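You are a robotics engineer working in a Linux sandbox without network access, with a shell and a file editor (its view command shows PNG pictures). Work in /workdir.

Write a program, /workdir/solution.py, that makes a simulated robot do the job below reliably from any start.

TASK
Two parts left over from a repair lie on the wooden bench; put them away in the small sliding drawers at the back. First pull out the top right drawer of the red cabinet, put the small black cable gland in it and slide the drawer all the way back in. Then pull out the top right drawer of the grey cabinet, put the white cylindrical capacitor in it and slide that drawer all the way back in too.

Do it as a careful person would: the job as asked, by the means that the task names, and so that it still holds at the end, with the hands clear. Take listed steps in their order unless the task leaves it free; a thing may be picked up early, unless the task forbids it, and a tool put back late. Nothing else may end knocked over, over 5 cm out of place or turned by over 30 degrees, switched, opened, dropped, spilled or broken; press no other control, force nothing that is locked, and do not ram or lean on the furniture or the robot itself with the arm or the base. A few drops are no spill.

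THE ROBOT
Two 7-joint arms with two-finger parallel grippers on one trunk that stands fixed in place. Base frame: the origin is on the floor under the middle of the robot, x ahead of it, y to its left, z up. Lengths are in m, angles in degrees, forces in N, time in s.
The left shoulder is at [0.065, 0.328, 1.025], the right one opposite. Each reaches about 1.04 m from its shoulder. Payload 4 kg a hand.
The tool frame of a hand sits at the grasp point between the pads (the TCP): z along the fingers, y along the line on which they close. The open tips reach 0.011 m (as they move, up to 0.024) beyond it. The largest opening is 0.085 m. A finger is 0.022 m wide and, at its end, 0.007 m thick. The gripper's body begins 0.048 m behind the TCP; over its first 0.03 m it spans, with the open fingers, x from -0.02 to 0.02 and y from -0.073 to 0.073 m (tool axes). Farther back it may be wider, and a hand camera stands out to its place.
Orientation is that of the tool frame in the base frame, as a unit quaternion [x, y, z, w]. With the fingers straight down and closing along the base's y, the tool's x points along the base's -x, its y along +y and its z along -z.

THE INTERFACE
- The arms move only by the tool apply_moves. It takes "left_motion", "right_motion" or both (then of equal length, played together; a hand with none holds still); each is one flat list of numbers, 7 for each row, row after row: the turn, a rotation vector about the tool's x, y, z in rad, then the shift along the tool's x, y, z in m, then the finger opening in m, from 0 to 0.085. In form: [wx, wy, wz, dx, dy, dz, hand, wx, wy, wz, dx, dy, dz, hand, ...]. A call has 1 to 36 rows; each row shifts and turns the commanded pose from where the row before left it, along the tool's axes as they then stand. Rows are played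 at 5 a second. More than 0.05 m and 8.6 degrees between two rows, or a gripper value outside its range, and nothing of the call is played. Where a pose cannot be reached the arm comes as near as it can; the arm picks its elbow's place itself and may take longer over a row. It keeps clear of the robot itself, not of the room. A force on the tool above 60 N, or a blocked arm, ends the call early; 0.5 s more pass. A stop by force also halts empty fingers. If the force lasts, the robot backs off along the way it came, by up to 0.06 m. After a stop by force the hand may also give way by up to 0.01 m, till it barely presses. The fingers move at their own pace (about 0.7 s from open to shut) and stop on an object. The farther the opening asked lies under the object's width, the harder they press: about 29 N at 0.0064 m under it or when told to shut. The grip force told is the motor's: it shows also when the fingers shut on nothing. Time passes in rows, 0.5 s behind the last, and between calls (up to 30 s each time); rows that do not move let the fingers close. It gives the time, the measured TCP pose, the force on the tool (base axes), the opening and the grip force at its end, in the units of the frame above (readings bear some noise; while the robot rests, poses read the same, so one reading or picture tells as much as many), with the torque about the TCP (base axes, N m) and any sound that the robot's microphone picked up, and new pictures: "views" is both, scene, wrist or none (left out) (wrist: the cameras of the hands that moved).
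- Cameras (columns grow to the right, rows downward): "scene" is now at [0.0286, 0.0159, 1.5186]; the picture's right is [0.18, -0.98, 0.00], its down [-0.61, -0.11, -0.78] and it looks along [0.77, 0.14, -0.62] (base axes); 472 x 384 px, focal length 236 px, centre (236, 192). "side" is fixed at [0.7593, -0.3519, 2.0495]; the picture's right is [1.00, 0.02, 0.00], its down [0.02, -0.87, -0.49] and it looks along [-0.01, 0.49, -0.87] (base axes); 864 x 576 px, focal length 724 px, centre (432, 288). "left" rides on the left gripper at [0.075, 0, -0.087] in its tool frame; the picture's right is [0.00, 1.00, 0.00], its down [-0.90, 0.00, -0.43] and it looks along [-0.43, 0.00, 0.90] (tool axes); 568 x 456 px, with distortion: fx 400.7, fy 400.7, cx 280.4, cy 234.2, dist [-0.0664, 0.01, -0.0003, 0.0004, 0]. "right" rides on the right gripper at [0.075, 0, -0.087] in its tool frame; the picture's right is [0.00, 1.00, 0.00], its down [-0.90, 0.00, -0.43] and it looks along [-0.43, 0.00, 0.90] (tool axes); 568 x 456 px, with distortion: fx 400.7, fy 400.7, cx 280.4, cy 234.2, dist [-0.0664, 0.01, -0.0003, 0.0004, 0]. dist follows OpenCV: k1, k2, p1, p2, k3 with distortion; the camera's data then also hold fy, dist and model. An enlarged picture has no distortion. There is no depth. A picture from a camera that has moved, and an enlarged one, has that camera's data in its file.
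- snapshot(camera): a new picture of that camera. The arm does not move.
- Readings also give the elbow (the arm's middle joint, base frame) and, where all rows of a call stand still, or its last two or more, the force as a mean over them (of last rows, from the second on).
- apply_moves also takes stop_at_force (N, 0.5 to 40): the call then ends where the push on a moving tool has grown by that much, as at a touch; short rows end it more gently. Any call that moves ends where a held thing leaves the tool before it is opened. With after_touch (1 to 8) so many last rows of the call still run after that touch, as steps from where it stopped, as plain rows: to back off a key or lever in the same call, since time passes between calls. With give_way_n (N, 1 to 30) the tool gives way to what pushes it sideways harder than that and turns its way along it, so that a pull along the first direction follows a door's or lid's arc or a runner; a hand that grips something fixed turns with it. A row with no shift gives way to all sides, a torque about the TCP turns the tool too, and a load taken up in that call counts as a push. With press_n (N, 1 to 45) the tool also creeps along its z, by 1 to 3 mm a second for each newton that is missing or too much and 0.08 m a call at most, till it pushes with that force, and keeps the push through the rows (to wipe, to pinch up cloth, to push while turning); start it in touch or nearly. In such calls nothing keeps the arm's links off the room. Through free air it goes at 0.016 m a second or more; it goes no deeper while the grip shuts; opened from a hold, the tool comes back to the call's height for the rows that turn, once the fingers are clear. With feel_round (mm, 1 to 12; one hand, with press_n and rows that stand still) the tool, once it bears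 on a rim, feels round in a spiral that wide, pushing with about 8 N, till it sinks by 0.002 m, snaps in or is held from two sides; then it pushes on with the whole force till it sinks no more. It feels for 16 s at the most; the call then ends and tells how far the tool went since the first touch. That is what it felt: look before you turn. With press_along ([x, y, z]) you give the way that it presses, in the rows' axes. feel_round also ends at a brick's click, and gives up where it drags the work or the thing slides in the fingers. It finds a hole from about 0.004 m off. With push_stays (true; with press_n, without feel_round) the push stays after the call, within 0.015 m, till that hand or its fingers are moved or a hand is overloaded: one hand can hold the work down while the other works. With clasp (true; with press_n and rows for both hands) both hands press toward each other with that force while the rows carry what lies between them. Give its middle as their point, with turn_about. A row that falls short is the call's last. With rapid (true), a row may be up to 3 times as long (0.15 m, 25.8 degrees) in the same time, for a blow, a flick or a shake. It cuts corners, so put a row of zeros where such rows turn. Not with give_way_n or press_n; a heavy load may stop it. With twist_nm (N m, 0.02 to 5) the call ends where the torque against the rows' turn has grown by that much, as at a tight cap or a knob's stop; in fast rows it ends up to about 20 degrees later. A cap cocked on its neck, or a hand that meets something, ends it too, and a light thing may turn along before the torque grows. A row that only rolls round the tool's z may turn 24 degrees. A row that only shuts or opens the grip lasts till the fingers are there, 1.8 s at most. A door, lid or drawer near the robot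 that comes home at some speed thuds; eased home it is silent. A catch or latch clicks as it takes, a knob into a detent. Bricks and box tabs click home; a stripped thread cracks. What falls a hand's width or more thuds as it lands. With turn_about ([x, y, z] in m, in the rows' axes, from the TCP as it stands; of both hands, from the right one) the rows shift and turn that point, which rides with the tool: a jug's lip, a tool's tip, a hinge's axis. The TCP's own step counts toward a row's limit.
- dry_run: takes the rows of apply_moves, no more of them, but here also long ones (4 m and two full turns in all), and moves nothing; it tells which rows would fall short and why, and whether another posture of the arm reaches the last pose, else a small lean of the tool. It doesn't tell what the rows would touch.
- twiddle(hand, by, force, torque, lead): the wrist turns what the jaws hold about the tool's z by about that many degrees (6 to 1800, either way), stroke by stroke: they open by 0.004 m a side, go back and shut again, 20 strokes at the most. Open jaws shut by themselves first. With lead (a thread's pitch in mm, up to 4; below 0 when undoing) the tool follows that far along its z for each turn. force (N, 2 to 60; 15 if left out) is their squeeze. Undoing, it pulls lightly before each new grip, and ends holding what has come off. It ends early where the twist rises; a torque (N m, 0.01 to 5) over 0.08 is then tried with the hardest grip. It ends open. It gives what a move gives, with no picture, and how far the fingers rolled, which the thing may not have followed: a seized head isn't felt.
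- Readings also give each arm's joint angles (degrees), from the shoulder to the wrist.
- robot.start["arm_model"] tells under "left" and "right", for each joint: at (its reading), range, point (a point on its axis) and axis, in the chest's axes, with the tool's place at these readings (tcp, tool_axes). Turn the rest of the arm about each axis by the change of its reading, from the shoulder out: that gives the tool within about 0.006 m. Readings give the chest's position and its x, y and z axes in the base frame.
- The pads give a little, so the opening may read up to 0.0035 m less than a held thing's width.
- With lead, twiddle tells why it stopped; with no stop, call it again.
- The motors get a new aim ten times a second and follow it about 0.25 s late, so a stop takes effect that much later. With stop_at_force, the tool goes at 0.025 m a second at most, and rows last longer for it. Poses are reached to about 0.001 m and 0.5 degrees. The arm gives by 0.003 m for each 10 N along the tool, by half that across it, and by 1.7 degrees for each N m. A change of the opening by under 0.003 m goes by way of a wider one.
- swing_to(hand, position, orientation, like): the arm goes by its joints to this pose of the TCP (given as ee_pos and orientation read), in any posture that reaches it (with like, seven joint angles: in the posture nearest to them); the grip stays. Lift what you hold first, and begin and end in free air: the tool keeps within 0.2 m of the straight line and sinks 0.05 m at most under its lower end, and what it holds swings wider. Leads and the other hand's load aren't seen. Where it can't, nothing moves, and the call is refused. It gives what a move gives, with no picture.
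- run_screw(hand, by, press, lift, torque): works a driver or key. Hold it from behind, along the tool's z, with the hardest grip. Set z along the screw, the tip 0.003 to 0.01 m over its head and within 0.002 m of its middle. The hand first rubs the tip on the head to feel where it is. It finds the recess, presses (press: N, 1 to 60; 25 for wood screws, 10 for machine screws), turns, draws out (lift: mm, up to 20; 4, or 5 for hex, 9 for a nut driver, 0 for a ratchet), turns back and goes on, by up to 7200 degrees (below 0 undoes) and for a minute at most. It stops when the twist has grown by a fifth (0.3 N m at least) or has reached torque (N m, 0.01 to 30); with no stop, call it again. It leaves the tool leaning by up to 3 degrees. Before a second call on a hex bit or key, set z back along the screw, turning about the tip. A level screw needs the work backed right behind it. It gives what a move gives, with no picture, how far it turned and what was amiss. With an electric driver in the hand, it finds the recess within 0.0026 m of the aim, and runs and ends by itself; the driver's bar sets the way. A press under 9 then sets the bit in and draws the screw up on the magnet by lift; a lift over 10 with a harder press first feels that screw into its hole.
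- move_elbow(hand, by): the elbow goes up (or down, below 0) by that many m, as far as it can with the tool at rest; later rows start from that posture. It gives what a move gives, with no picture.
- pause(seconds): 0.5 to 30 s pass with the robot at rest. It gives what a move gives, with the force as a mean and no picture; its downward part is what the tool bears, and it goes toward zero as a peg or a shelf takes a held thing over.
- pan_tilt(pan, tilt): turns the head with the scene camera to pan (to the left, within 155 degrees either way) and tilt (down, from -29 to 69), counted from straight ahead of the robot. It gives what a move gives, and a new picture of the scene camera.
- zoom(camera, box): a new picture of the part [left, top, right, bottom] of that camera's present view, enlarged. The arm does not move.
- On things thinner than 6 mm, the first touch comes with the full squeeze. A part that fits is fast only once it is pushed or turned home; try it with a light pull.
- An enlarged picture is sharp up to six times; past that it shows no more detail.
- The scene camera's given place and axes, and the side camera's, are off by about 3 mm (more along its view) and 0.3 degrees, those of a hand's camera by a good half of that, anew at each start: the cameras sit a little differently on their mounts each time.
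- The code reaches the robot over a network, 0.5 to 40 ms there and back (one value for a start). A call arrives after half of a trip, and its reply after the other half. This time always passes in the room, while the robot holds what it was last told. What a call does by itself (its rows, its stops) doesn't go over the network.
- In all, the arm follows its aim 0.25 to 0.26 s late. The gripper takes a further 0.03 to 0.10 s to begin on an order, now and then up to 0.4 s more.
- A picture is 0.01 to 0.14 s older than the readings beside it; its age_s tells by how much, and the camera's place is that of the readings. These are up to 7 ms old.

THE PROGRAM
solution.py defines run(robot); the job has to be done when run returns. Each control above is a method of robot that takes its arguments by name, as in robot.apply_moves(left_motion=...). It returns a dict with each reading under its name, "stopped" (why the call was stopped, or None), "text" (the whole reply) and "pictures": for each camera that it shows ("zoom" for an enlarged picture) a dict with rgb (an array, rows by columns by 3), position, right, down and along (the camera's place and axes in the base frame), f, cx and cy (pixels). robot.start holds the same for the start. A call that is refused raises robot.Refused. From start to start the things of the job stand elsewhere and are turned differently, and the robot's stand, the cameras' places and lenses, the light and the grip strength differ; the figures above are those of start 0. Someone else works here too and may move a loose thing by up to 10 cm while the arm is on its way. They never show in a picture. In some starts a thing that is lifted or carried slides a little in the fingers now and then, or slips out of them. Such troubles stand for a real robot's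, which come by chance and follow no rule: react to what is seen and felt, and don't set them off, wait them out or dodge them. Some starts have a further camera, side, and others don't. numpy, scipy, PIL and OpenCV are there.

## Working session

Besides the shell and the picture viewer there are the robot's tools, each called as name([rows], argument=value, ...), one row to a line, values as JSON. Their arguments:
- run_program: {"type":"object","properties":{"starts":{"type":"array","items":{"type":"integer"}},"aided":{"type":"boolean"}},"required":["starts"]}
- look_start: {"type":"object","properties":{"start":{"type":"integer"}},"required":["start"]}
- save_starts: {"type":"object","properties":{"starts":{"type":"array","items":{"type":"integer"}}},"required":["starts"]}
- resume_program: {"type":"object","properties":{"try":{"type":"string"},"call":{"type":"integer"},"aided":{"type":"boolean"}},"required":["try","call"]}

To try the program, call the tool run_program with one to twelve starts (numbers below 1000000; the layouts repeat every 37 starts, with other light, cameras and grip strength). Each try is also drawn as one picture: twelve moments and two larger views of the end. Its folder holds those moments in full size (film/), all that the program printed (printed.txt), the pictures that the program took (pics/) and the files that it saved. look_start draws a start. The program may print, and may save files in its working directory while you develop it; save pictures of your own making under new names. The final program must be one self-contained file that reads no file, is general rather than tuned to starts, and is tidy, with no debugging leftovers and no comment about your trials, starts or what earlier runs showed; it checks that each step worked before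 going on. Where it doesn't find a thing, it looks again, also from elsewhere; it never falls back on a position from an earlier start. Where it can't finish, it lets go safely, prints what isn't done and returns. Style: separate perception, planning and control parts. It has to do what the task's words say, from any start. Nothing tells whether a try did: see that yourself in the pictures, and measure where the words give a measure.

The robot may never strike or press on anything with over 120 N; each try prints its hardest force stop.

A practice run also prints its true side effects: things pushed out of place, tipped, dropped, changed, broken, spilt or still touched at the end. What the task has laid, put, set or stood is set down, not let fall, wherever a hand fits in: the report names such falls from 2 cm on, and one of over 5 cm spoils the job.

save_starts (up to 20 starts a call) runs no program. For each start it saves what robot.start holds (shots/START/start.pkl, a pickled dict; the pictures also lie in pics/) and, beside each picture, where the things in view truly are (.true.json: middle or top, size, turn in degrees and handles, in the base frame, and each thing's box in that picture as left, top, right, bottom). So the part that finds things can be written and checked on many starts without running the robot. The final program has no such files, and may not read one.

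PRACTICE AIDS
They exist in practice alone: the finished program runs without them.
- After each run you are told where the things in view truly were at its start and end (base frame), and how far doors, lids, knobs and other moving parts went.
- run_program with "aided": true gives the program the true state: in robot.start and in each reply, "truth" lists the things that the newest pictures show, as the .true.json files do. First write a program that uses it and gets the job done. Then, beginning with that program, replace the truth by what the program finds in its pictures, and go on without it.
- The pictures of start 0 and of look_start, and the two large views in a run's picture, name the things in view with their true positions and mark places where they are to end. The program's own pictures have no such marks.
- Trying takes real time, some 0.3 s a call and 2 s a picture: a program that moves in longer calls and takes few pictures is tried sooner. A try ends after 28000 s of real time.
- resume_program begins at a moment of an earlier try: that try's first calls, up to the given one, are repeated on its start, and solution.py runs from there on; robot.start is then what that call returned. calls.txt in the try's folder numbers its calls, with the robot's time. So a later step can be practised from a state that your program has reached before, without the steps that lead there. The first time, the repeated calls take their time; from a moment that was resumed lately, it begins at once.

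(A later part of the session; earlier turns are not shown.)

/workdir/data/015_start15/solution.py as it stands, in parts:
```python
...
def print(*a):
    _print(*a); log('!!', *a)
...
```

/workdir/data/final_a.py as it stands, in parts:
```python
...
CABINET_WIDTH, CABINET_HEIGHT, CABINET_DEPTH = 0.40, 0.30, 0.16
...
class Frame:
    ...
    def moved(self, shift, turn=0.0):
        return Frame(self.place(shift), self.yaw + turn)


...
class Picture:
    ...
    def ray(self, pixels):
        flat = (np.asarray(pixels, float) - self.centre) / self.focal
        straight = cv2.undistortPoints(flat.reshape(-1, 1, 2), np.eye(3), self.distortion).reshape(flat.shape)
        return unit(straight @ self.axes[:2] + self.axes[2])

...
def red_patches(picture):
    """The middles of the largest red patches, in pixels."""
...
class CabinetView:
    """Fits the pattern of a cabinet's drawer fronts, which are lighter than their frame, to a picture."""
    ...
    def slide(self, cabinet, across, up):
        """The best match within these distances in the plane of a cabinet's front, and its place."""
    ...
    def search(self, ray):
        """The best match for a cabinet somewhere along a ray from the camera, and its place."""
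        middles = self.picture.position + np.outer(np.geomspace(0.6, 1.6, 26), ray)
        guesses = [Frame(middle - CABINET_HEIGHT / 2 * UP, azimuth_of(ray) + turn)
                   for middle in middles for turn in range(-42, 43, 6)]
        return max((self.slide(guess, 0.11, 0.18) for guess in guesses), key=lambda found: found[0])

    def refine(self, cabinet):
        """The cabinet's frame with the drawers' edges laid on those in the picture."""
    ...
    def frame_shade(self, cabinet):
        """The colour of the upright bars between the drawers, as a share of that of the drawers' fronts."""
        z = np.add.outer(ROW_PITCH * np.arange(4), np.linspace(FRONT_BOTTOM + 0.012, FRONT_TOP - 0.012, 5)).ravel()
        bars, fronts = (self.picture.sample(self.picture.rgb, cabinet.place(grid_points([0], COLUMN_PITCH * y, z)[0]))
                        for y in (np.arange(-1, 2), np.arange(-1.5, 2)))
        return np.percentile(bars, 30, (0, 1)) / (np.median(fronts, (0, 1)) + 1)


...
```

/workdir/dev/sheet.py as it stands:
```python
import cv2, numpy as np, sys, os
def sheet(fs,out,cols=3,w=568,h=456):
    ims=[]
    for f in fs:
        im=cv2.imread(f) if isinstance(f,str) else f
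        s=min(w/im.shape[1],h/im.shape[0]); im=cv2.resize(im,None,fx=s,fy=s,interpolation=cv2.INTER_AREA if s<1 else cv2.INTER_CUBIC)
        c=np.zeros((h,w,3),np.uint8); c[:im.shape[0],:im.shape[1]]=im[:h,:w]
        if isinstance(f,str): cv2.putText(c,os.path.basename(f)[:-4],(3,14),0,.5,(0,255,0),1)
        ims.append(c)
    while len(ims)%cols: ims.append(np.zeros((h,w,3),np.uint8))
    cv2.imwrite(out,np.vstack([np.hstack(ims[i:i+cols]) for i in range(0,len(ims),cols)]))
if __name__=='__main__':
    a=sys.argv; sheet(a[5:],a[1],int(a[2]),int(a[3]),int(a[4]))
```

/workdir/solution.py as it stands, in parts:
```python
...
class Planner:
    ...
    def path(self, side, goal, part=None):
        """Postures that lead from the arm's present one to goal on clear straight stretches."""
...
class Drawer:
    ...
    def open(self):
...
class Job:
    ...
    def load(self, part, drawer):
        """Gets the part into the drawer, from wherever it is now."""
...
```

run_program(starts=[27,28,29,30,31,32,33,34,35,36], aided=false)

```text
start 27: the program ran to its end; ended at 326 s after 141 calls; force stops 0; side effects: none; picture: runs/017_start27/film.png
truly, at the start (base frame, m): third top right small parts cabinet drawer middle [0.985, -0.205, 1.098], slid to 0.0 (shut 0.0, open 0.125); cable gland middle [0.534, 0.041, 0.867], turned -127.0 degrees; third top right small parts cabinet drawer inside top [0.987, -0.205, 1.081], turned -90.0 degrees; second top right small parts cabinet drawer middle [0.985, 0.225, 1.098], slid to 0.0 (shut 0.0, open 0.125); capacitor middle [0.662, -0.054, 0.881], turned -162.0 degrees; returned pump middle [0.54, -0.354, 0.99], turned -70.0 degrees; returned pump middle [0.508, -0.497, 0.99], turned -105.0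 degrees; ear defenders middle [0.681, 0.4, 0.891], turned -90.0 degrees; safety goggles middle [0.75, -0.4, 0.887], turned -80.0 degrees; wire brush middle [0.52, 0.65, 0.87], turned -5.0 degrees
truly, at the end (base frame, m): third top right small parts cabinet drawer middle [0.985, -0.205, 1.098], slid to -0.0 (shut 0.0, open 0.125); cable gland middle [0.986, -0.206, 1.098], turned -141.0 degrees; second top right small parts cabinet drawer middle [0.985, 0.225, 1.098], slid to -0.0 (shut 0.0, open 0.125); capacitor middle [0.972, 0.222, 1.096], turned -92.0 degrees; second top right small parts cabinet drawer inside top [0.987, 0.225, 1.081], turned -90.0 degrees
truly, parts that move: third top right small parts cabinet drawer slides from 0 (shut) to 125 (open) mm: 0 at the start, 0 to 124.8 on the way, -0 at the end; second top right small parts cabinet drawer slides from 0 (shut) to 125 (open) mm: 0 at the start, 0 to 124.8 on the way, -0 at the end; fourth top second small parts cabinet drawer slides from 0 (shut) to 125 (open) mm: 0 at the start, 0 to 0 on the way, 0 at the end; fourth top left small parts cabinet drawer slides from 0 (shut) to 125 (open) mm: 0 at the start, 0 to 0 on the way, 0 at the end; fourth top third small parts cabinet drawer slides from 0 (shut) to 125 (open) mm: 0 at the start, 0 to 0 on the way, 0 at the end; fourth second second small parts cabinet drawer slides from 0 (shut) to 125 (open) mm: 0 at the start, 0 to 0 on the way, 0 at the end; fourth second left small parts cabinet drawer slides from 0 (shut) to 125 (open) mm: 0 at the start, 0 to 0 on the way, 0 at the end; fourth top right small parts cabinet drawer slides from 0 (shut) to 125 (open) mm: 0 at the start, 0 to 0 on the way, 0 at the end
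Both parts are put away, and both drawers are shut.

start 28: the program ran to its end; ended at 342 s after 140 calls; force stops 0; side effects: none; picture: runs/017_start28/film.png
truly, at the start (base frame, m): third top right small parts cabinet drawer middle [0.785, -0.205, 1.098], slid to 0.0 (shut 0.0, open 0.125); cable gland middle [0.337, 0.063, 0.867], turned 102.0 degrees; third top right small parts cabinet drawer inside top [0.787, -0.205, 1.081], turned -90.0 degrees; second top right small parts cabinet drawer middle [0.785, 0.225, 1.098], slid to 0.0 (shut 0.0, open 0.125); capacitor middle [0.288, -0.112, 0.881], turned -88.0 degrees; second top right small parts cabinet drawer inside top [0.787, 0.225, 1.081], turned -90.0 degrees; returned pump middle [0.343, -0.354, 0.99], turned -77.0 degrees; returned pump middle [0.308, -0.497, 0.99], turned -105.0 degrees; ear defenders middle [0.51, 0.4, 0.891], turned -90.0 degrees; safety goggles middle [0.55, -0.4, 0.887], turned -80.0 degrees; wire brush middle [0.32, 0.65, 0.87], turned -5.0 degrees; oil can middle [0.5, -0.62, 0.943], turned -90.0 degrees; second top third small parts cabinet drawer middle [0.785, 0.322, 1.098], slid to 0.0 (shut 0.0, open 0.125); fourth top left small parts cabinet drawer middle [0.785, -0.344, 1.098], slid to 0.0 (shut 0.0, open 0.125); second top second small parts cabinet drawer middle [0.785, 0.419, 1.098], slid to 0.0 (shut 0.0, open 0.125); second second third small parts cabinet drawer middle [0.785, 0.322, 1.025], slid to 0.0 (shut 0.0, open 0.125)
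truly, at the end (base frame, m): third top right small parts cabinet drawer middle [0.785, -0.205, 1.098], slid to -0.0 (shut 0.0, open 0.125); cable gland middle [0.79, -0.204, 1.098], turned 68.0 degrees; second top right small parts cabinet drawer middle [0.785, 0.225, 1.098], slid to -0.0 (shut 0.0, open 0.125); capacitor middle [0.744, 0.239, 1.096], turned 53.0 degrees; second top right small parts cabinet drawer inside top [0.787, 0.225, 1.081], turned -90.0 degrees
truly, parts that move: third top right small parts cabinet drawer slides from 0 (shut) to 125 (open) mm: 0 at the start, 0 to 124.8 on the way, -0 at the end; second top right small parts cabinet drawer slides from 0 (shut) to 125 (open) mm: 0 at the start, 0 to 124.8 on the way, -0 at the end; second top third small parts cabinet drawer slides from 0 (shut) to 125 (open) mm: 0 at the start, 0 to 0 on the way, 0 at the end; fourth top left small parts cabinet drawer slides from 0 (shut) to 125 (open) mm: 0 at the start, 0 to 0 on the way, 0 at the end; second top second small parts cabinet drawer slides from 0 (shut) to 125 (open) mm: 0 at the start, 0 to 0 on the way, 0 at the end; second second third small parts cabinet drawer slides from 0 (shut) to 125 (open) mm: 0 at the start, 0 to 0 on the way, 0 at the end; fourth second left small parts cabinet drawer slides from 0 (shut) to 125 (open) mm: 0 at the start, 0 to 0 on the way, 0 at the end; fourth top second small parts cabinet drawer slides from 0 (shut) to 125 (open) mm: 0 at the start, 0 to 0 on the way, 0 at the end
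Both parts are put away, and both drawers are shut.

start 29: the program ran to its end; ended at 338 s after 144 calls; force stops 0; side effects: none; picture: runs/017_start29/film.png
truly, at the start (base frame, m): third top right small parts cabinet drawer middle [0.785, -0.205, 1.098], slid to 0.0 (shut 0.0, open 0.125); cable gland middle [0.352, 0.061, 0.867], turned 108.0 degrees; second top right small parts cabinet drawer middle [0.785, 0.225, 1.098], slid to 0.0 (shut 0.0, open 0.125); capacitor middle [0.276, -0.139, 0.881], turned -3.0 degrees; second top right small parts cabinet drawer inside top [0.787, 0.225, 1.081], turned -90.0 degrees; returned pump middle [0.343, -0.355, 0.99], turned -76.0 degrees; returned pump middle [0.308, -0.497, 0.99], turned -105.0 degrees; safety goggles middle [0.55, -0.4, 0.887], turned -80.0 degrees; ear defenders middle [0.58, 0.437, 0.891], turned -90.0 degrees; wire brush middle [0.32, 0.65, 0.87], turned -5.0 degrees; oil can middle [0.5, -0.62, 0.943], turned -90.0 degrees; fourth top left small parts cabinet drawer middle [0.785, -0.344, 1.098], slid to 0.0 (shut 0.0, open 0.125); second top third small parts cabinet drawer middle [0.785, 0.322, 1.098], slid to 0.0 (shut 0.0, open 0.125); second top second small parts cabinet drawer middle [0.785, 0.419, 1.098], slid to 0.0 (shut 0.0, open 0.125); fourth second left small parts cabinet drawer middle [0.785, -0.344, 1.025], slid to 0.0 (shut 0.0, open 0.125); second second third small parts cabinet drawer middle [0.785, 0.322, 1.025], slid to 0.0 (shut 0.0, open 0.125)
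truly, at the end (base frame, m): third top right small parts cabinet drawer middle [0.785, -0.205, 1.098], slid to -0.0 (shut 0.0, open 0.125); cable gland middle [0.785, -0.206, 1.098], turned 80.0 degrees; second top right small parts cabinet drawer middle [0.785, 0.225, 1.098], slid to -0.0 (shut 0.0, open 0.125); capacitor middle [0.777, 0.225, 1.096], turned -90.0 degrees
truly, parts that move: third top right small parts cabinet drawer slides from 0 (shut) to 125 (open) mm: 0 at the start, 0 to 124.4 on the way, -0 at the end; second top right small parts cabinet drawer slides from 0 (shut) to 125 (open) mm: 0 at the start, 0 to 124.8 on the way, -0 at the end; fourth top left small parts cabinet drawer slides from 0 (shut) to 125 (open) mm: 0 at the start, 0 to 0 on the way, 0 at the end; second top third small parts cabinet drawer slides from 0 (shut) to 125 (open) mm: 0 at the start, 0 to 0 on the way, 0 at the end; second top second small parts cabinet drawer slides from 0 (shut) to 125 (open) mm: 0 at the start, 0 to 0 on the way, 0 at the end; fourth second left small parts cabinet drawer slides from 0 (shut) to 125 (open) mm: 0 at the start, 0 to 0 on the way, 0 at the end; second second third small parts cabinet drawer slides from 0 (shut) to 125 (open) mm: 0 at the start, 0 to 0 on the way, 0 at the end; fourth top second small parts cabinet drawer slides from 0 (shut) to 125 (open) mm: 0 at the start, 0 to 0 on the way, 0 at the end
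Both parts are put away, and both drawers are shut.

start 30: the program ran to its end; ended at 332 s after 139 calls; force stops 0; side effects: none; picture: runs/017_start30/film.png
truly, at the start (base frame, m): third top right small parts cabinet drawer middle [0.835, -0.155, 1.098], slid to 0.0 (shut 0.0, open 0.125); cable gland middle [0.279, 0.115, 0.867], turned 150.0 degrees; second top right small parts cabinet drawer middle [0.835, 0.275, 1.098], slid to 0.0 (shut 0.0, open 0.125); capacitor middle [0.464, 0.016, 0.881], turned 52.0 degrees; second top right small parts cabinet drawer inside top [0.837, 0.275, 1.081], turned -90.0 degrees; returned pump middle [0.389, -0.305, 0.99], turned -69.0 degrees; returned pump middle [0.358, -0.447, 0.99], turned -105.0 degrees; safety goggles middle [0.6, -0.35, 0.887], turned -80.0 degrees; ear defenders middle [0.659, 0.45, 0.891], turned -90.0 degrees; oil can middle [0.55, -0.57, 0.943], turned -90.0 degrees; wire brush middle [0.37, 0.7, 0.87], turned -5.0 degrees
truly, at the end (base frame, m): third top right small parts cabinet drawer middle [0.835, -0.155, 1.098], slid to -0.0 (shut 0.0, open 0.125); cable gland middle [0.836, -0.155, 1.098], turned 108.0 degrees; third top right small parts cabinet drawer inside top [0.837, -0.155, 1.081], turned -90.0 degrees; second top right small parts cabinet drawer middle [0.835, 0.275, 1.098], slid to -0.0 (shut 0.0, open 0.125); capacitor middle [0.817, 0.283, 1.096], turned 87.0 degrees; second top right small parts cabinet drawer inside top [0.837, 0.275, 1.081], turned -90.0 degrees
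truly, parts that move: third top right small parts cabinet drawer slides from 0 (shut) to 125 (open) mm: 0 at the start, 0 to 124.8 on the way, -0 at the end; second top right small parts cabinet drawer slides from 0 (shut) to 125 (open) mm: 0 at the start, 0 to 124.8 on the way, -0 at the end; second top second small parts cabinet drawer slides from 0 (shut) to 125 (open) mm: 0 at the start, 0 to 0 on the way, 0 at the end; second top third small parts cabinet drawer slides from 0 (shut) to 125 (open) mm: 0 at the start, 0 to 0 on the way, 0 at the end; fourth top third small parts cabinet drawer slides from 0 (shut) to 125 (open) mm: 0 at the start, 0 to 0 on the way, 0 at the end; fourth top second small parts cabinet drawer slides from 0 (shut) to 125 (open) mm: 0 at the start, 0 to 0 on the way, 0 at the end; fourth top right small parts cabinet drawer slides from 0 (shut) to 125 (open) mm: 0 at the start, 0 to 0 on the way, 0 at the end; fourth top left small parts cabinet drawer slides from 0 (shut) to 125 (open) mm: 0 at the start, 0 to 0 on the way, 0 at the end
Both parts are put away, and both drawers are shut.

start 31: the program ran to its end; ended at 1112 s after 444 calls; force stops 0; side effects: none; picture: runs/017_start31/film.png
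truly, at the start (base frame, m): third top right small parts cabinet drawer middle [0.785, -0.205, 1.098], slid to 0.0 (shut 0.0, open 0.125); cable gland middle [0.358, 0.061, 0.867], turned 126.0 degrees; third top right small parts cabinet drawer inside top [0.787, -0.205, 1.081], turned -90.0 degrees; second top right small parts cabinet drawer middle [0.785, 0.225, 1.098], slid to 0.0 (shut 0.0, open 0.125); capacitor middle [0.448, -0.126, 0.881], turned -148.0 degrees; second top right small parts cabinet drawer inside top [0.787, 0.225, 1.081], turned -90.0 degrees; returned pump middle [0.342, -0.344, 0.99], turned -90.0 degrees; returned pump middle [0.308, -0.497, 0.99], turned -105.0 degrees; safety goggles middle [0.55, -0.4, 0.887], turned -80.0 degrees; ear defenders middle [0.58, 0.361, 0.891], turned -90.0 degrees; wire brush middle [0.32, 0.65, 0.87], turned -5.0 degrees; oil can middle [0.5, -0.62, 0.943], turned -90.0 degrees; fourth top left small parts cabinet drawer middle [0.785, -0.344, 1.098], slid to 0.0 (shut 0.0, open 0.125); second top third small parts cabinet drawer middle [0.785, 0.322, 1.098], slid to 0.0 (shut 0.0, open 0.125); second top second small parts cabinet drawer middle [0.785, 0.419, 1.098], slid to 0.0 (shut 0.0, open 0.125); fourth second left small parts cabinet drawer middle [0.785, -0.344, 1.025], slid to 0.0 (shut 0.0, open 0.125)
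truly, at the end (base frame, m): third top right small parts cabinet drawer middle [0.785, -0.205, 1.098], slid to -0.0 (shut 0.0, open 0.125); cable gland middle [0.778, -0.221, 1.09], turned -91.0 degrees; second top right small parts cabinet drawer middle [0.785, 0.225, 1.098], slid to -0.0 (shut 0.0, open 0.125); capacitor middle [0.782, 0.216, 1.095], turned -90.0 degrees; second top right small parts cabinet drawer inside top [0.787, 0.225, 1.081], turned -90.0 degrees
truly, parts that move: third top right small parts cabinet drawer slides from 0 (shut) to 125 (open) mm: 0 at the start, 0 to 124.7 on the way, -0 at the end; second top right small parts cabinet drawer slides from 0 (shut) to 125 (open) mm: 0 at the start, 0 to 124.8 on the way, -0 at the end; fourth top left small parts cabinet drawer slides from 0 (shut) to 125 (open) mm: 0 at the start, 0 to 0 on the way, 0 at the end; second top third small parts cabinet drawer slides from 0 (shut) to 125 (open) mm: 0 at the start, 0 to 0 on the way, 0 at the end; second top second small parts cabinet drawer slides from 0 (shut) to 125 (open) mm: 0 at the start, 0 to 0 on the way, 0 at the end; fourth second left small parts cabinet drawer slides from 0 (shut) to 125 (open) mm: 0 at the start, 0 to 0 on the way, 0 at the end; fourth top second small parts cabinet drawer slides from 0 (shut) to 125 (open) mm: 0 at the start, 0 to 0 on the way, 0 at the end; second top left small parts cabinet drawer slides from 0 (shut) to 125 (open) mm: 0 at the start, 0 to 0 on the way, 0 at the end
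Trying again: the cable gland slipped out of the fingers.
Trying again: the cable gland slipped out of the fingers.
Trying again: the capacitor slipped out of the fingers.
Trying again: the left hand did not get there: stopped in row 7 (left hand): the held thing left the tool; the commanded pose is now the measured one.
Trying again: the left hand did not get there: stopped in row 8 (left hand): the held thing left the tool; the commanded pose is now the measured one.
Trying again: the capacitor slipped out of the fingers.
Both parts are put away, and both drawers are shut.

start 32: the program ran to its end; ended at 326 s after 140 calls; force stops 0; side effects: none; picture: runs/017_start32/film.png
truly, at the start (base frame, m): third top right small parts cabinet drawer middle [0.885, -0.205, 1.098], slid to 0.0 (shut 0.0, open 0.125); cable gland middle [0.611, 0.031, 0.867], turned 67.0 degrees; second top right small parts cabinet drawer middle [0.885, 0.225, 1.098], slid to 0.0 (shut 0.0, open 0.125); capacitor middle [0.335, -0.146, 0.881], turned -124.0 degrees; second top right small parts cabinet drawer inside top [0.887, 0.225, 1.081], turned -90.0 degrees; returned pump middle [0.44, -0.354, 0.99], turned -70.0 degrees; returned pump middle [0.408, -0.497, 0.99], turned -105.0 degrees; safety goggles middle [0.65, -0.4, 0.887], turned -80.0 degrees; ear defenders middle [0.68, 0.47, 0.891], turned -90.0 degrees; wire brush middle [0.42, 0.65, 0.87], turned -5.0 degrees; oil can middle [0.6, -0.62, 0.943], turned -90.0 degrees
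truly, at the end (base frame, m): third top right small parts cabinet drawer middle [0.885, -0.205, 1.098], slid to -0.0 (shut 0.0, open 0.125); cable gland middle [0.879, -0.206, 1.098], turned 54.0 degrees; third top right small parts cabinet drawer inside top [0.887, -0.205, 1.081], turned -90.0 degrees; second top right small parts cabinet drawer middle [0.885, 0.225, 1.098], slid to -0.0 (shut 0.0, open 0.125); capacitor middle [0.873, 0.226, 1.096], turned 90.0 degrees; second top right small parts cabinet drawer inside top [0.887, 0.225, 1.081], turned -90.0 degrees
truly, parts that move: third top right small parts cabinet drawer slides from 0 (shut) to 125 (open) mm: 0 at the start, 0 to 124.8 on the way, -0 at the end; second top right small parts cabinet drawer slides from 0 (shut) to 125 (open) mm: 0 at the start, 0 to 124.8 on the way, -0 at the end; fourth top third small parts cabinet drawer slides from 0 (shut) to 125 (open) mm: 0 at the start, 0 to 0 on the way, 0 at the end; fourth top second small parts cabinet drawer slides from 0 (shut) to 125 (open) mm: 0 at the start, 0 to 0 on the way, 0 at the end; fourth top right small parts cabinet drawer slides from 0 (shut) to 125 (open) mm: 0 at the start, 0 to 0 on the way, 0 at the end; fourth top left small parts cabinet drawer slides from 0 (shut) to 125 (open) mm: 0 at the start, 0 to 0 on the way, 0 at the end; fourth second third small parts cabinet drawer slides from 0 (shut) to 125 (open) mm: 0 at the start, 0 to 0 on the way, 0 at the end; fourth second second small parts cabinet drawer slides from 0 (shut) to 125 (open) mm: 0 at the start, 0 to 0 on the way, 0 at the end
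Both parts are put away, and both drawers are shut.

start 33: the program ran to its end; ended at 339 s after 141 calls; force stops 0; side effects: none; picture: runs/017_start33/film.png
truly, at the start (base frame, m): third top right small parts cabinet drawer middle [0.835, -0.155, 1.098], slid to 0.0 (shut 0.0, open 0.125); cable gland middle [0.308, 0.186, 0.867], turned 97.0 degrees; third top right small parts cabinet drawer inside top [0.837, -0.155, 1.081], turned -90.0 degrees; second top right small parts cabinet drawer middle [0.835, 0.275, 1.098], slid to 0.0 (shut 0.0, open 0.125); capacitor middle [0.502, -0.037, 0.881], turned -39.0 degrees; second top right small parts cabinet drawer inside top [0.837, 0.275, 1.081], turned -90.0 degrees; returned pump middle [0.389, -0.304, 0.99], turned -69.0 degrees; returned pump middle [0.358, -0.447, 0.99], turned -105.0 degrees; ear defenders middle [0.537, 0.45, 0.891], turned -90.0 degrees; safety goggles middle [0.6, -0.35, 0.887], turned -80.0 degrees; oil can middle [0.55, -0.57, 0.943], turned -90.0 degrees; wire brush middle [0.37, 0.7, 0.87], turned -5.0 degrees
truly, at the end (base frame, m): third top right small parts cabinet drawer middle [0.835, -0.155, 1.098], slid to -0.0 (shut 0.0, open 0.125); cable gland middle [0.835, -0.155, 1.098], turned 52.0 degrees; second top right small parts cabinet drawer middle [0.835, 0.275, 1.098], slid to -0.0 (shut 0.0, open 0.125); capacitor middle [0.821, 0.276, 1.096], turned -93.0 degrees; second top right small parts cabinet drawer inside top [0.837, 0.275, 1.081], turned -90.0 degrees
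truly, parts that move: third top right small parts cabinet drawer slides from 0 (shut) to 125 (open) mm: 0 at the start, 0 to 124.8 on the way, -0 at the end; second top right small parts cabinet drawer slides from 0 (shut) to 125 (open) mm: 0 at the start, 0 to 124.8 on the way, -0 at the end; second top second small parts cabinet drawer slides from 0 (shut) to 125 (open) mm: 0 at the start, 0 to 0 on the way, 0 at the end; second top third small parts cabinet drawer slides from 0 (shut) to 125 (open) mm: 0 at the start, 0 to 0 on the way, 0 at the end; fourth top third small parts cabinet drawer slides from 0 (shut) to 125 (open) mm: 0 at the start, 0 to 0 on the way, 0 at the end; fourth top second small parts cabinet drawer slides from 0 (shut) to 125 (open) mm: 0 at the start, 0 to 0 on the way, 0 at the end; fourth top right small parts cabinet drawer slides from 0 (shut) to 125 (open) mm: 0 at the start, 0 to 0 on the way, 0 at the end; fourth top left small parts cabinet drawer slides from 0 (shut) to 125 (open) mm: 0 at the start, 0 to 0 on the way, 0 at the end
Both parts are put away, and both drawers are shut.

start 34: the program ran to its end; ended at 310 s after 145 calls; force stops 0; side effects: none; picture: runs/017_start34/film.png
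truly, at the start (base frame, m): third top right small parts cabinet drawer middle [0.935, -0.255, 1.098], slid to 0.0 (shut 0.0, open 0.125); cable gland middle [0.442, 0.0, 0.867], turned -166.0 degrees; second top right small parts cabinet drawer middle [0.935, 0.175, 1.098], slid to 0.0 (shut 0.0, open 0.125); capacitor middle [0.625, -0.097, 0.881], turned 97.0 degrees; second top right small parts cabinet drawer inside top [0.937, 0.175, 1.081], turned -90.0 degrees; returned pump middle [0.49, -0.404, 0.99], turned -70.0 degrees; returned pump middle [0.458, -0.547, 0.99], turned -105.0 degrees; ear defenders middle [0.651, 0.35, 0.891], turned -90.0 degrees; wire brush middle [0.47, 0.6, 0.87], turned -5.0 degrees; safety goggles middle [0.7, -0.45, 0.887], turned -80.0 degrees
truly, at the end (base frame, m): third top right small parts cabinet drawer middle [0.935, -0.255, 1.098], slid to 0.0 (shut 0.0, open 0.125); cable gland middle [0.442, 0.0, 0.867], turned -166.0 degrees; second top right small parts cabinet drawer middle [0.935, 0.175, 1.098], slid to -0.0 (shut 0.0, open 0.125); capacitor middle [0.911, 0.178, 1.096], turned 89.0 degrees
truly, parts that move: third top right small parts cabinet drawer slides from 0 (shut) to 125 (open) mm: 0 at the start, 0 to 0 on the way, 0 at the end; second top right small parts cabinet drawer slides from 0 (shut) to 125 (open) mm: 0 at the start, 0 to 124.8 on the way, -0 at the end; fourth top right small parts cabinet drawer slides from 0 (shut) to 125 (open) mm: 0 at the start, 0 to 0 on the way, 0 at the end; fourth top third small parts cabinet drawer slides from 0 (shut) to 125 (open) mm: 0 at the start, 0 to 0 on the way, 0 at the end; fourth second right small parts cabinet drawer slides from 0 (shut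) to 125 (open) mm: 0 at the start, 0 to 0 on the way, 0 at the end; fourth top second small parts cabinet drawer slides from 0 (shut) to 125 (open) mm: 0 at the start, 0 to 0 on the way, 0 at the end; fourth second third small parts cabinet drawer slides from 0 (shut) to 125 (open) mm: 0 at the start, 0 to 0 on the way, 0 at the end; fourth top left small parts cabinet drawer slides from 0 (shut) to 125 (open) mm: 0 at the start, 0 to 0 on the way, -0 at the end
Trying again: the grey cabinet is not in sight.
Trying again: the grey cabinet is not in sight.
Trying again: the fingers missed the tab of the red cabinet's drawer.
Trying again: the fingers missed the tab of the red cabinet's drawer.
Not done: putting the cable gland away in the red cabinet: the fingers missed the tab of the red cabinet's drawer.

start 35: the program ran to its end; ended at 318 s after 138 calls; force stops 0; side effects: none; picture: runs/017_start35/film.png
truly, at the start (base frame, m): third top right small parts cabinet drawer middle [0.985, -0.205, 1.098], slid to 0.0 (shut 0.0, open 0.125); cable gland middle [0.607, 0.096, 0.867], turned 129.0 degrees; second top right small parts cabinet drawer middle [0.985, 0.225, 1.098], slid to 0.0 (shut 0.0, open 0.125); capacitor middle [0.415, -0.06, 0.881], turned 92.0 degrees; second top right small parts cabinet drawer inside top [0.987, 0.225, 1.081], turned -90.0 degrees; returned pump middle [0.54, -0.354, 0.99], turned -70.0 degrees; returned pump middle [0.508, -0.497, 0.99], turned -105.0 degrees; safety goggles middle [0.75, -0.4, 0.887], turned -80.0 degrees; wire brush middle [0.52, 0.65, 0.87], turned -5.0 degrees; ear defenders middle [0.78, 0.366, 0.891], turned -90.0 degrees
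truly, at the end (base frame, m): third top right small parts cabinet drawer middle [0.985, -0.205, 1.098], slid to -0.0 (shut 0.0, open 0.125); cable gland middle [1.018, -0.208, 1.09], turned 78.0 degrees; third top right small parts cabinet drawer inside top [0.987, -0.205, 1.081], turned -90.0 degrees; second top right small parts cabinet drawer middle [0.985, 0.225, 1.098], slid to -0.0 (shut 0.0, open 0.125); capacitor middle [0.967, 0.225, 1.096], turned 90.0 degrees; second top right small parts cabinet drawer inside top [0.987, 0.225, 1.081], turned -90.0 degrees
truly, parts that move: third top right small parts cabinet drawer slides from 0 (shut) to 125 (open) mm: 0 at the start, 0 to 124.8 on the way, -0 at the end; second top right small parts cabinet drawer slides from 0 (shut) to 125 (open) mm: 0 at the start, 0 to 124.8 on the way, -0 at the end; fourth top second small parts cabinet drawer slides from 0 (shut) to 125 (open) mm: 0 at the start, 0 to 0 on the way, 0 at the end; fourth top left small parts cabinet drawer slides from 0 (shut) to 125 (open) mm: 0 at the start, 0 to 0 on the way, 0 at the end; fourth top third small parts cabinet drawer slides from 0 (shut) to 125 (open) mm: 0 at the start, 0 to 0 on the way, 0 at the end; fourth second second small parts cabinet drawer slides from 0 (shut) to 125 (open) mm: 0 at the start, 0 to 0 on the way, 0 at the end; fourth second left small parts cabinet drawer slides from 0 (shut) to 125 (open) mm: 0 at the start, 0 to 0 on the way, 0 at the end; fourth top right small parts cabinet drawer slides from 0 (shut) to 125 (open) mm: 0 at the start, 0 to 0 on the way, 0 at the end
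Both parts are put away, and both drawers are shut.

start 36: the program ran to its end; ended at 533 s after 225 calls; force stops 0; side effects: none; picture: runs/017_start36/film.png
truly, at the start (base frame, m): third top right small parts cabinet drawer middle [0.985, -0.205, 1.098], slid to 0.0 (shut 0.0, open 0.125); cable gland middle [0.572, 0.15, 0.867], turned 109.0 degrees; third top right small parts cabinet drawer inside top [0.987, -0.205, 1.081], turned -90.0 degrees; second top right small parts cabinet drawer middle [0.985, 0.225, 1.098], slid to 0.0 (shut 0.0, open 0.125); capacitor middle [0.576, -0.033, 0.881], turned -91.0 degrees; second top right small parts cabinet drawer inside top [0.987, 0.225, 1.081], turned -90.0 degrees; returned pump middle [0.54, -0.354, 0.99], turned -70.0 degrees; returned pump middle [0.508, -0.497, 0.99], turned -105.0 degrees; safety goggles middle [0.75, -0.4, 0.887], turned -80.0 degrees; wire brush middle [0.52, 0.65, 0.87], turned -5.0 degrees; ear defenders middle [0.78, 0.365, 0.891], turned -90.0 degrees
truly, at the end (base frame, m): third top right small parts cabinet drawer middle [0.985, -0.205, 1.098], slid to -0.0 (shut 0.0, open 0.125); cable gland middle [1.038, -0.219, 1.09], turned 8.0 degrees; third top right small parts cabinet drawer inside top [0.987, -0.205, 1.081], turned -90.0 degrees; second top right small parts cabinet drawer middle [0.985, 0.225, 1.098], slid to -0.0 (shut 0.0, open 0.125); capacitor middle [0.968, 0.223, 1.096], turned -90.0 degrees
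truly, parts that move: third top right small parts cabinet drawer slides from 0 (shut) to 125 (open) mm: 0 at the start, 0 to 124.8 on the way, -0 at the end; second top right small parts cabinet drawer slides from 0 (shut) to 125 (open) mm: 0 at the start, 0 to 124.8 on the way, -0 at the end; fourth top second small parts cabinet drawer slides from 0 (shut) to 125 (open) mm: 0 at the start, 0 to 0 on the way, 0 at the end; fourth top third small parts cabinet drawer slides from 0 (shut) to 125 (open) mm: 0 at the start, 0 to 0 on the way, 0 at the end; fourth top left small parts cabinet drawer slides from 0 (shut) to 125 (open) mm: 0 at the start, 0 to 0 on the way, 0 at the end; fourth top right small parts cabinet drawer slides from 0 (shut) to 125 (open) mm: 0 at the start, 0 to 0 on the way, 0 at the end; fourth second second small parts cabinet drawer slides from 0 (shut) to 125 (open) mm: 0 at the start, 0 to 0 on the way, 0 at the end; fourth second third small parts cabinet drawer slides from 0 (shut) to 125 (open) mm: 0 at the start, 0 to 0 on the way, 0 at the end
Trying again: the right hand did not get there: stopped in row 8 (right hand): the held thing left the tool; the commanded pose is now the measured one.
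Trying again: the fingers missed the cable gland.
Both parts are put away, and both drawers are shut.
```

```bash
cd /workdir; cp -r runs/017_start34 runs/017_start31 runs/017_start36 data/ 2>/dev/null; ls runs/017_start34 runs/017_start34/pics; cut -c1-200 runs/017_start34/calls.txt | sed -n 1,90p
```

```text
runs/017_start34:
calls.txt
film
film.png
pics
printed.txt
solution.py

runs/017_start34/pics:
000_left.json
000_left.png
000_right.json
000_right.png
000_scene.json
000_scene.png
000_side.json
000_side.png
015_scene.json
015_scene.png
016_zoom.json
016_zoom.png
017_scene.json
017_scene.png
018_zoom.json
018_zoom.png
019_scene.json
019_scene.png
020_zoom.json
020_zoom.png
021_scene.json
021_scene.png
022_zoom.json
022_zoom.png
023_scene.json
023_scene.png
024_zoom.json
024_zoom.png
027_scene.json
027_scene.png
028_zoom.json
028_zoom.png
029_scene.json
029_scene.png
030_zoom.json
030_zoom.png
031_scene.json
031_scene.png
032_zoom.json
032_zoom.png
033_scene.json
033_scene.png
034_zoom.json
034_zoom.png
035_scene.json
035_scene.png
036_zoom.json
036_zoom.png
039_scene.json
039_scene.png
040_zoom.json
040_zoom.png
041_scene.json
041_scene.png
042_zoom.json
042_zoom.png
043_scene.json
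043_scene.png
044_zoom.json
044_zoom.png
045_zoom.json
045_zoom.png
046_zoom.json
046_zoom.png
047_zoom.json
047_zoom.png
048_zoom.json
048_zoom.png
049_zoom.json
049_zoom.png
050_zoom.json
050_zoom.png
051_zoom.json
051_zoom.png
052_zoom.json
052_zoom.png
059_right.json
059_right.png
070_right.json
070_right.png
081_right.json
081_right.png
092_scene.json
092_scene.png
093_zoom.json
093_zoom.png
094_zoom.json
094_zoom.png
095_zoom.json
095_zoom.png
096_zoom.json
096_zoom.png
097_zoom.json
097_zoom.png
098_zoom.json
098_zoom.png
099_zoom.json
099_zoom.png
100_zoom.json
100_zoom.png
101_zoom.json
101_zoom.png
107_left.json
107_left.png
124_left.json
124_left.png
125_scene.json
125_scene.png
130_left.json
130_left.png
151_left.json
151_left.png
1 2.8 s apply_moves
2 5.5 s apply_moves
3 8.0 s swing_to
4 10.5 s swing_to
5 13.1 s swing_to
6 15.6 s swing_to
7 18.1 s swing_to
8 20.7 s swing_to
9 23.3 s swing_to
10 25.8 s swing_to
11 26.9 s pan_tilt
12 26.9 s zoom
13 32.5 s pan_tilt
14 32.5 s zoom
15 34.1 s pan_tilt
16 34.1 s zoom
17 36.7 s pan_tilt
18 36.7 s zoom
19 39.5 s pan_tilt
20 39.5 s zoom
21 41.2 s swing_to
22 43.6 s swing_to
23 45.1 s pan_tilt
24 45.1 s zoom
25 50.5 s pan_tilt
26 50.5 s zoom
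27 52.2 s pan_tilt
28 52.3 s zoom
29 54.8 s pan_tilt
30 54.8 s zoom
31 57.5 s pan_tilt
32 57.5 s zoom
33 59.3 s swing_to
34 61.0 s swing_to
35 62.5 s pan_tilt
36 62.5 s zoom
37 69.0 s pan_tilt
38 69.0 s zoom
39 71.9 s pan_tilt
40 71.9 s zoom
41 72.1 s zoom
42 72.2 s zoom
43 72.4 s zoom
44 72.5 s zoom
45 72.6 s zoom
46 72.8 s zoom
47 72.9 s zoom
48 73.0 s zoom
49 105.7 s swing_to
50 107.7 s swing_to
51 110.0 s swing_to
52 112.5 s apply_moves
53 112.5 s snapshot
54 115.2 s apply_moves
55 117.3 s apply_moves
56 119.3 s apply_moves
57 122.2 s apply_moves
58 123.7 s apply_moves
59 126.0 s apply_moves
60 126.9 s apply_moves
61 128.4 s apply_moves
62 128.4 s snapshot
63 131.3 s apply_moves
64 133.5 s apply_moves
65 135.4 s apply_moves
66 137.7 s apply_moves
67 139.2 s apply_moves
68 141.6 s apply_moves
69 142.5 s apply_moves
70 144.0 s apply_moves
71 144.0 s snapshot
72 146.9 s apply_moves
73 149.0 s apply_moves
74 150.9 s apply_moves
75 153.3 s apply_moves
76 154.8 s apply_moves
77 157.2 s apply_moves
78 160.0 s swing_to
79 162.2 s swing_to
80 163.2 s pan_tilt
81 163.3 s zoom
82 163.5 s zoom
83 163.7 s zoom
84 164.0 s zoom
85 164.2 s zoom
86 164.4 s zoom
87 164.7 s zoom
88 164.9 s zoom
89 165.2 s zoom
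90 197.6 s swing_to
```

View /workdir/runs/017_start34/film.png

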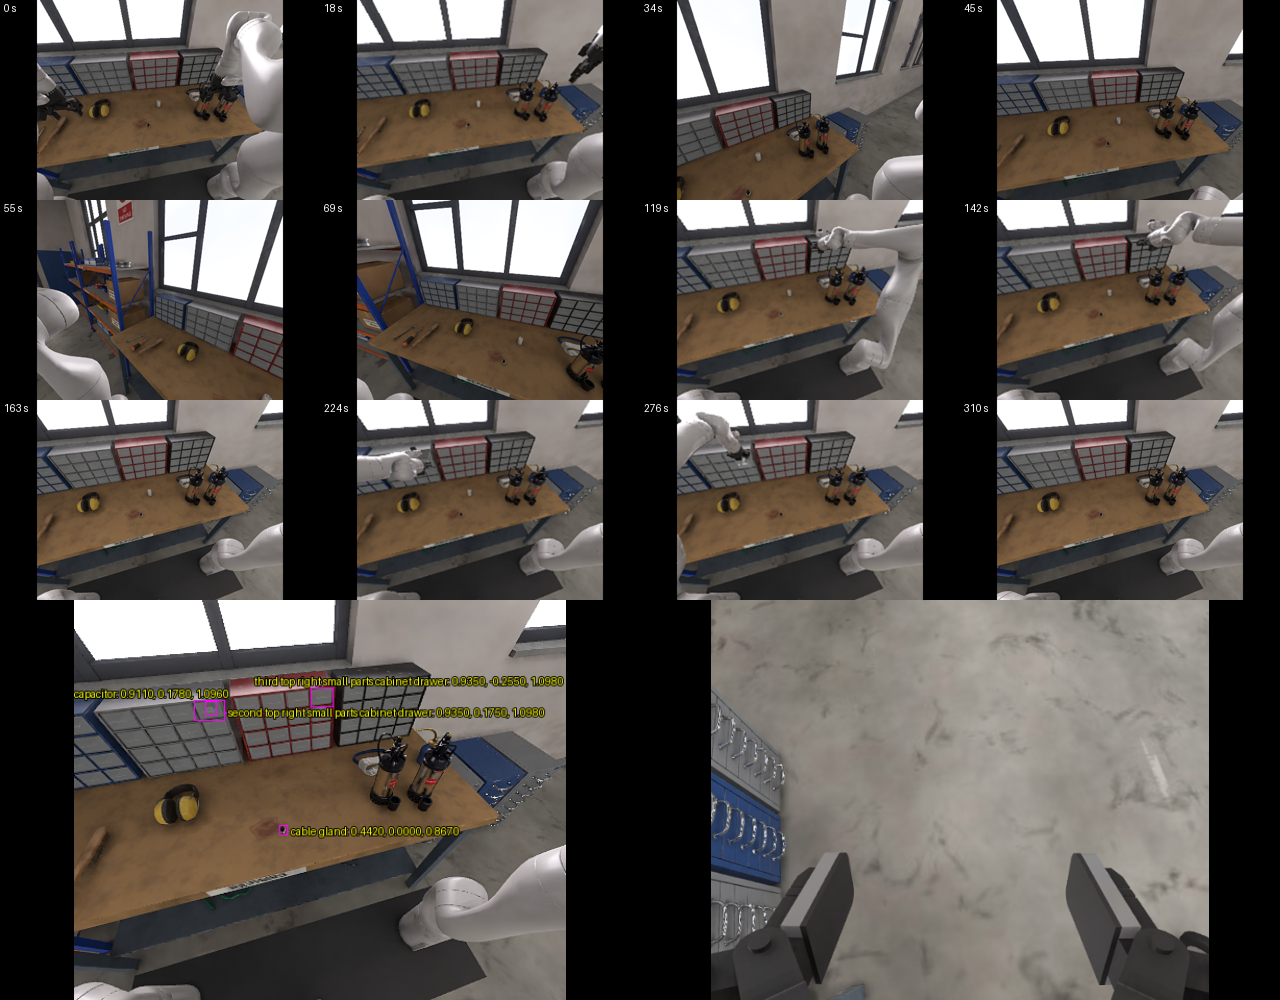

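```bash
cd /workdir; cat dev/ds.py; cat > dev/t25.py <<'EOF'
import sys, json, numpy as np, cv2
sys.path.insert(0,'/workdir')
import solution as S
from PIL import Image
def pic(run,name):
    d=json.load(open(f'{run}/pics/{name}.json')); d['rgb']=np.array(Image.open(f'{run}/pics/{name}.png').convert('RGB')); return d
run='/workdir/data/017_start34'
d=pic(run,'015_scene'); print({k:v for k,v in d.items() if k!='rgb'})
EOF
python3 dev/t25.py
```

```text
import json, glob, re, os, sys
exec(open('/workdir/dev/0_head.py').read()+''.join(open(f).read() for f in sorted(glob.glob('/workdir/dev/1[a-d]_*.py'))))
np.set_printoptions(precision=4, suppress=True, linewidth=180)
from sheet import sheet
def pic(f):
    d=json.load(open(f[:-4]+'.json')); d['rgb']=cv2.imread(f)[:,:,::-1]; p=Picture(d); p.name=f; return p
def truth(i):
    T={}
    for f in sorted(glob.glob(f'/workdir/shots/{i%37}/pics/000_*.true.json')):
        for t in json.load(open(f))['things']: T.setdefault(t['name'],t)
    return T
def cabs(i):
    T=truth(i); C={}
    for k,n in (('red','third'),('grey','second')):
        t=T[n+' top right small parts cabinet drawer']; yaw=azimuth_of(-np.array(t['axis']))
        C[k]=Frame(np.array(t['handles'][0]),yaw).moved((0.008,1.5*COLUMN_PITCH,-TAB_HEIGHT-TOP_DRAWER_FLOOR))
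    return C
RUNS={0:'/workdir/runs/006_start0',**{i:f'/workdir/runs/007_start{i}' for i in (4,8,17,18,22)}}
def pics(run,kind): return [f for f in sorted(glob.glob(f'{run}/pics/*.png')) if re.search(kind,os.path.basename(f)) and not os.path.basename(f).startswith('000')]
def bgr(a): return np.clip(a,0,255).astype(np.uint8)[:,:,::-1].copy()
{'position': [0.0305, -0.0136, 1.5223], 'right': [-0.1555, -0.9878, 0.0], 'down': [-0.5794, 0.0912, -0.8099], 'along': [0.8001, -0.1259, -0.5865], 'f': 205.4, 'cx': 236.0, 'cy': 192.0, 'age_s': 0.028}
```

```bash
cd /workdir; python3 - <<'EOF'
from PIL import Image
r='data/017_start34/pics/'
names=['016_zoom','018_zoom','040_zoom','042_zoom','059_right','070_right']
ims=[Image.open(r+n+'.png').convert('RGB') for n in names]
print([i.size for i in ims])
W,H=568,456
s=Image.new('RGB',(3*W,2*H))
for k,i in enumerate(ims): s.paste(i.resize((W,H)),((k%3)*W,(k//3)*H))
s.save('/tmp/s.png')
EOF
```

```text
[(472, 384), (472, 384), (472, 384), (472, 384), (568, 456), (568, 456)]
```

View /tmp/s.png

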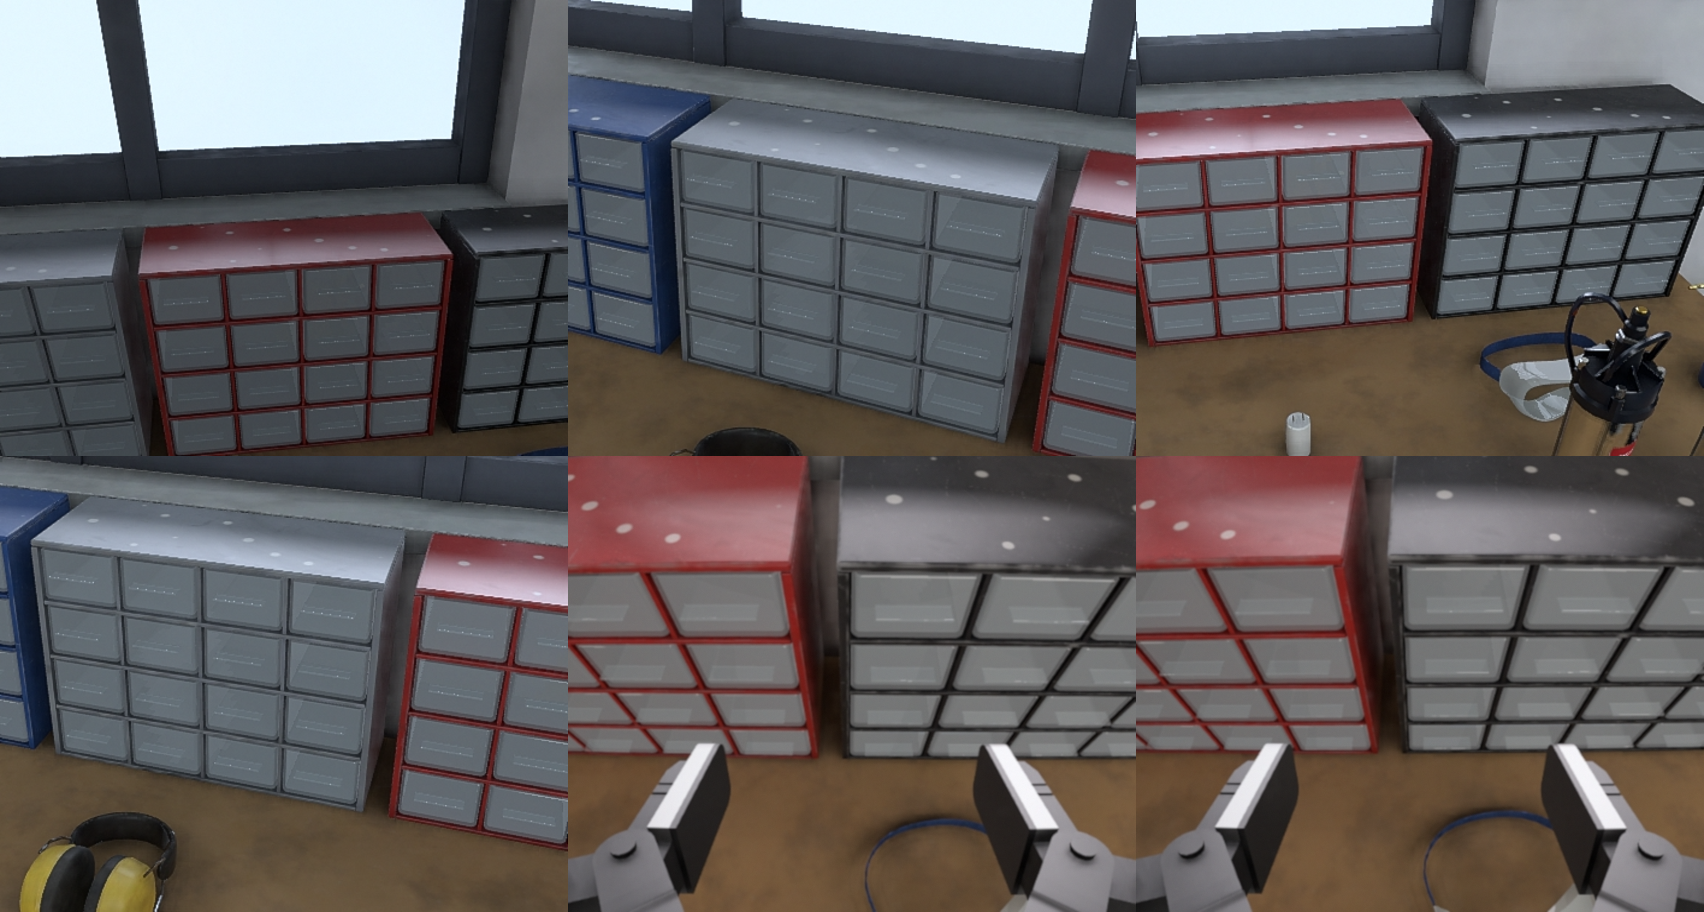

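```bash
cd /workdir; cat > dev/t25.py <<'EOF'
from ds import *
run='/workdir/data/017_start34/pics/'
for w,z,g in (('015_scene','016_zoom','018_zoom'),('027_scene','028_zoom','030_zoom'),('039_scene','040_zoom','042_zoom')):
    wide=pic(run+w+'.png'); ps=red_patches(wide); print(w,ps)
    view=CabinetView(pic(run+z+'.png'))
    m,c=view.search(wide.ray(ps[0])); c2=view.refine(c); print(' red',m,c.origin,c.yaw,c2.origin,c2.yaw,view.frame_shade(c2))
    guess=c2.moved((0,CABINET_WIDTH+0.05,0))
    v=CabinetView(pic(run+g+'.png')); m,c=v.slide(guess,0.12,0.02); c3=v.refine(c); print(' grey',m,c.origin,c3.origin,c3.yaw,v.frame_shade(c3))
EOF
cd dev; python3 t25.py; ls /workdir/shots; ls /workdir/data; ls /workdir/runs | wc -l
```

```text
015_scene [array([223.5, 137.5]), array([266., 171.]), array([195.5, 178. ])]
 red 0.4766594469547272 [ 0.8883 -0.1118  0.9111] 0.5245671749247558 [ 0.8639 -0.106   0.9282] -0.23626688898705328 [0.6884 0.2152 0.2103]
 grey 0.2977002263069153 [0.8656 0.32   0.9242] [0.8615 0.3229 0.9281] 0.006966744764642818 [0.8875 0.857  0.8668]
027_scene [array([223.5, 137.5]), array([269. , 171.5])]
 red 0.47437021136283875 [ 0.8883 -0.11    0.9103] 0.6349166545824856 [ 0.8636 -0.1059  0.9283] -0.5698129150523181 [0.6923 0.2192 0.2109]
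 grey 0.2999694347381592 [0.8678 0.3201 0.9203] [0.8628 0.3233 0.9273] 0.07308291826944058 [0.8746 0.8472 0.8506]
039_scene [array([269. , 170.5]), array([237., 136.])]
 red 0.551203727722168 [ 0.8836 -0.2079  0.8406] -1.5685853615216487 [ 0.864  -0.2027  0.8552] 0.6437378352422205 [0.51   0.153  0.1628]
 grey 0.4917955696582794 [0.8582 0.3152 0.8552] [0.8608 0.3229 0.8564] -0.08637915937109741 [0.8022 0.7767 0.7775]
0
1
10
11
12
13
14
15
16
17
18
19
20
21
22
23
24
25
26
3
4
5
6
7
8
9
008_start0
008_start1
008_start14
008_start15
008_start17
008_start18
008_start20
008_start22
008_start26
008_start4
008_start6
008_start8
009_start0
010_start17
010_start22
010_start3
010_start4
011_start1
011_start17
011_start3
011_start4
011_start5
011_start6
011_start7
011_start9
013_start10
013_start11
013_start12
013_start13
013_start14
013_start4
014_start11
014_start15
014_start16
014_start18
014_start19
014_start8
015_start15
015_start18
015_start19
015_start20
015_start21
015_start23
015_start24
015_start8
017_start31
017_start34
017_start36
final_a.py
77
```

```bash
cd /workdir; ls runs | tr '\n' ' '; ls runs/017_start27/pics | grep png | tr '\n' ' '; python3 - <<'EOF'
import json
print(json.load(open('/workdir/runs/017_start27/pics/'+sorted(f for f in __import__('os').listdir('/workdir/runs/017_start27/pics') if 'right.json' in f)[1])))
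EOF
```

```text
003_start0 004_start0 005_start0 006_start0 007_start17 007_start18 007_start22 007_start4 007_start8 008_start0 008_start1 008_start14 008_start15 008_start17 008_start18 008_start20 008_start22 008_start26 008_start4 008_start6 008_start8 009_start0 010_start17 010_start22 010_start3 010_start4 011_start1 011_start17 011_start3 011_start4 011_start5 011_start6 011_start7 011_start9 012_start4 013_start10 013_start11 013_start12 013_start13 013_start14 013_start4 014_start11 014_start15 014_start16 014_start18 014_start19 014_start8 015_start15 015_start18 015_start19 015_start20 015_start21 015_start23 015_start24 015_start8 016_start25 016_start26 016_start37 016_start38 016_start40 016_start41 016_start42 016_start43 016_start44 016_start46 016_start47 016_start49 017_start27 017_start28 017_start29 017_start30 017_start31 017_start32 017_start33 017_start34 017_start35 017_start36 000_left.png 000_right.png 000_scene.png 000_side.png 018_scene.png 019_zoom.png 020_scene.png 021_zoom.png 022_scene.png 023_zoom.png 024_zoom.png 025_zoom.png 026_zoom.png 027_zoom.png 028_zoom.png 029_zoom.png 030_zoom.png 039_right.png 059_right.png 060_scene.png 065_right.png 085_right.png 101_scene.png 102_zoom.png 103_zoom.png 104_zoom.png 105_zoom.png 106_zoom.png 107_zoom.png 108_zoom.png 109_zoom.png 114_left.png 131_left.png 132_scene.png 137_left.png 154_left.png {'position': [0.7039, -0.2022, 1.3085], 'right': [-0.0156, -0.9998, -0.0028], 'down': [-0.8222, 0.0144, -0.569], 'along': [0.569, -0.0066, -0.8224], 'f': 400.7, 'cx': 280.4, 'cy': 234.2, 'fy': 400.7, 'dist': [-0.0664, 0.01, -0.0003, 0.0004, 0], 'model': 'radial', 'age_s': 0.034}
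```

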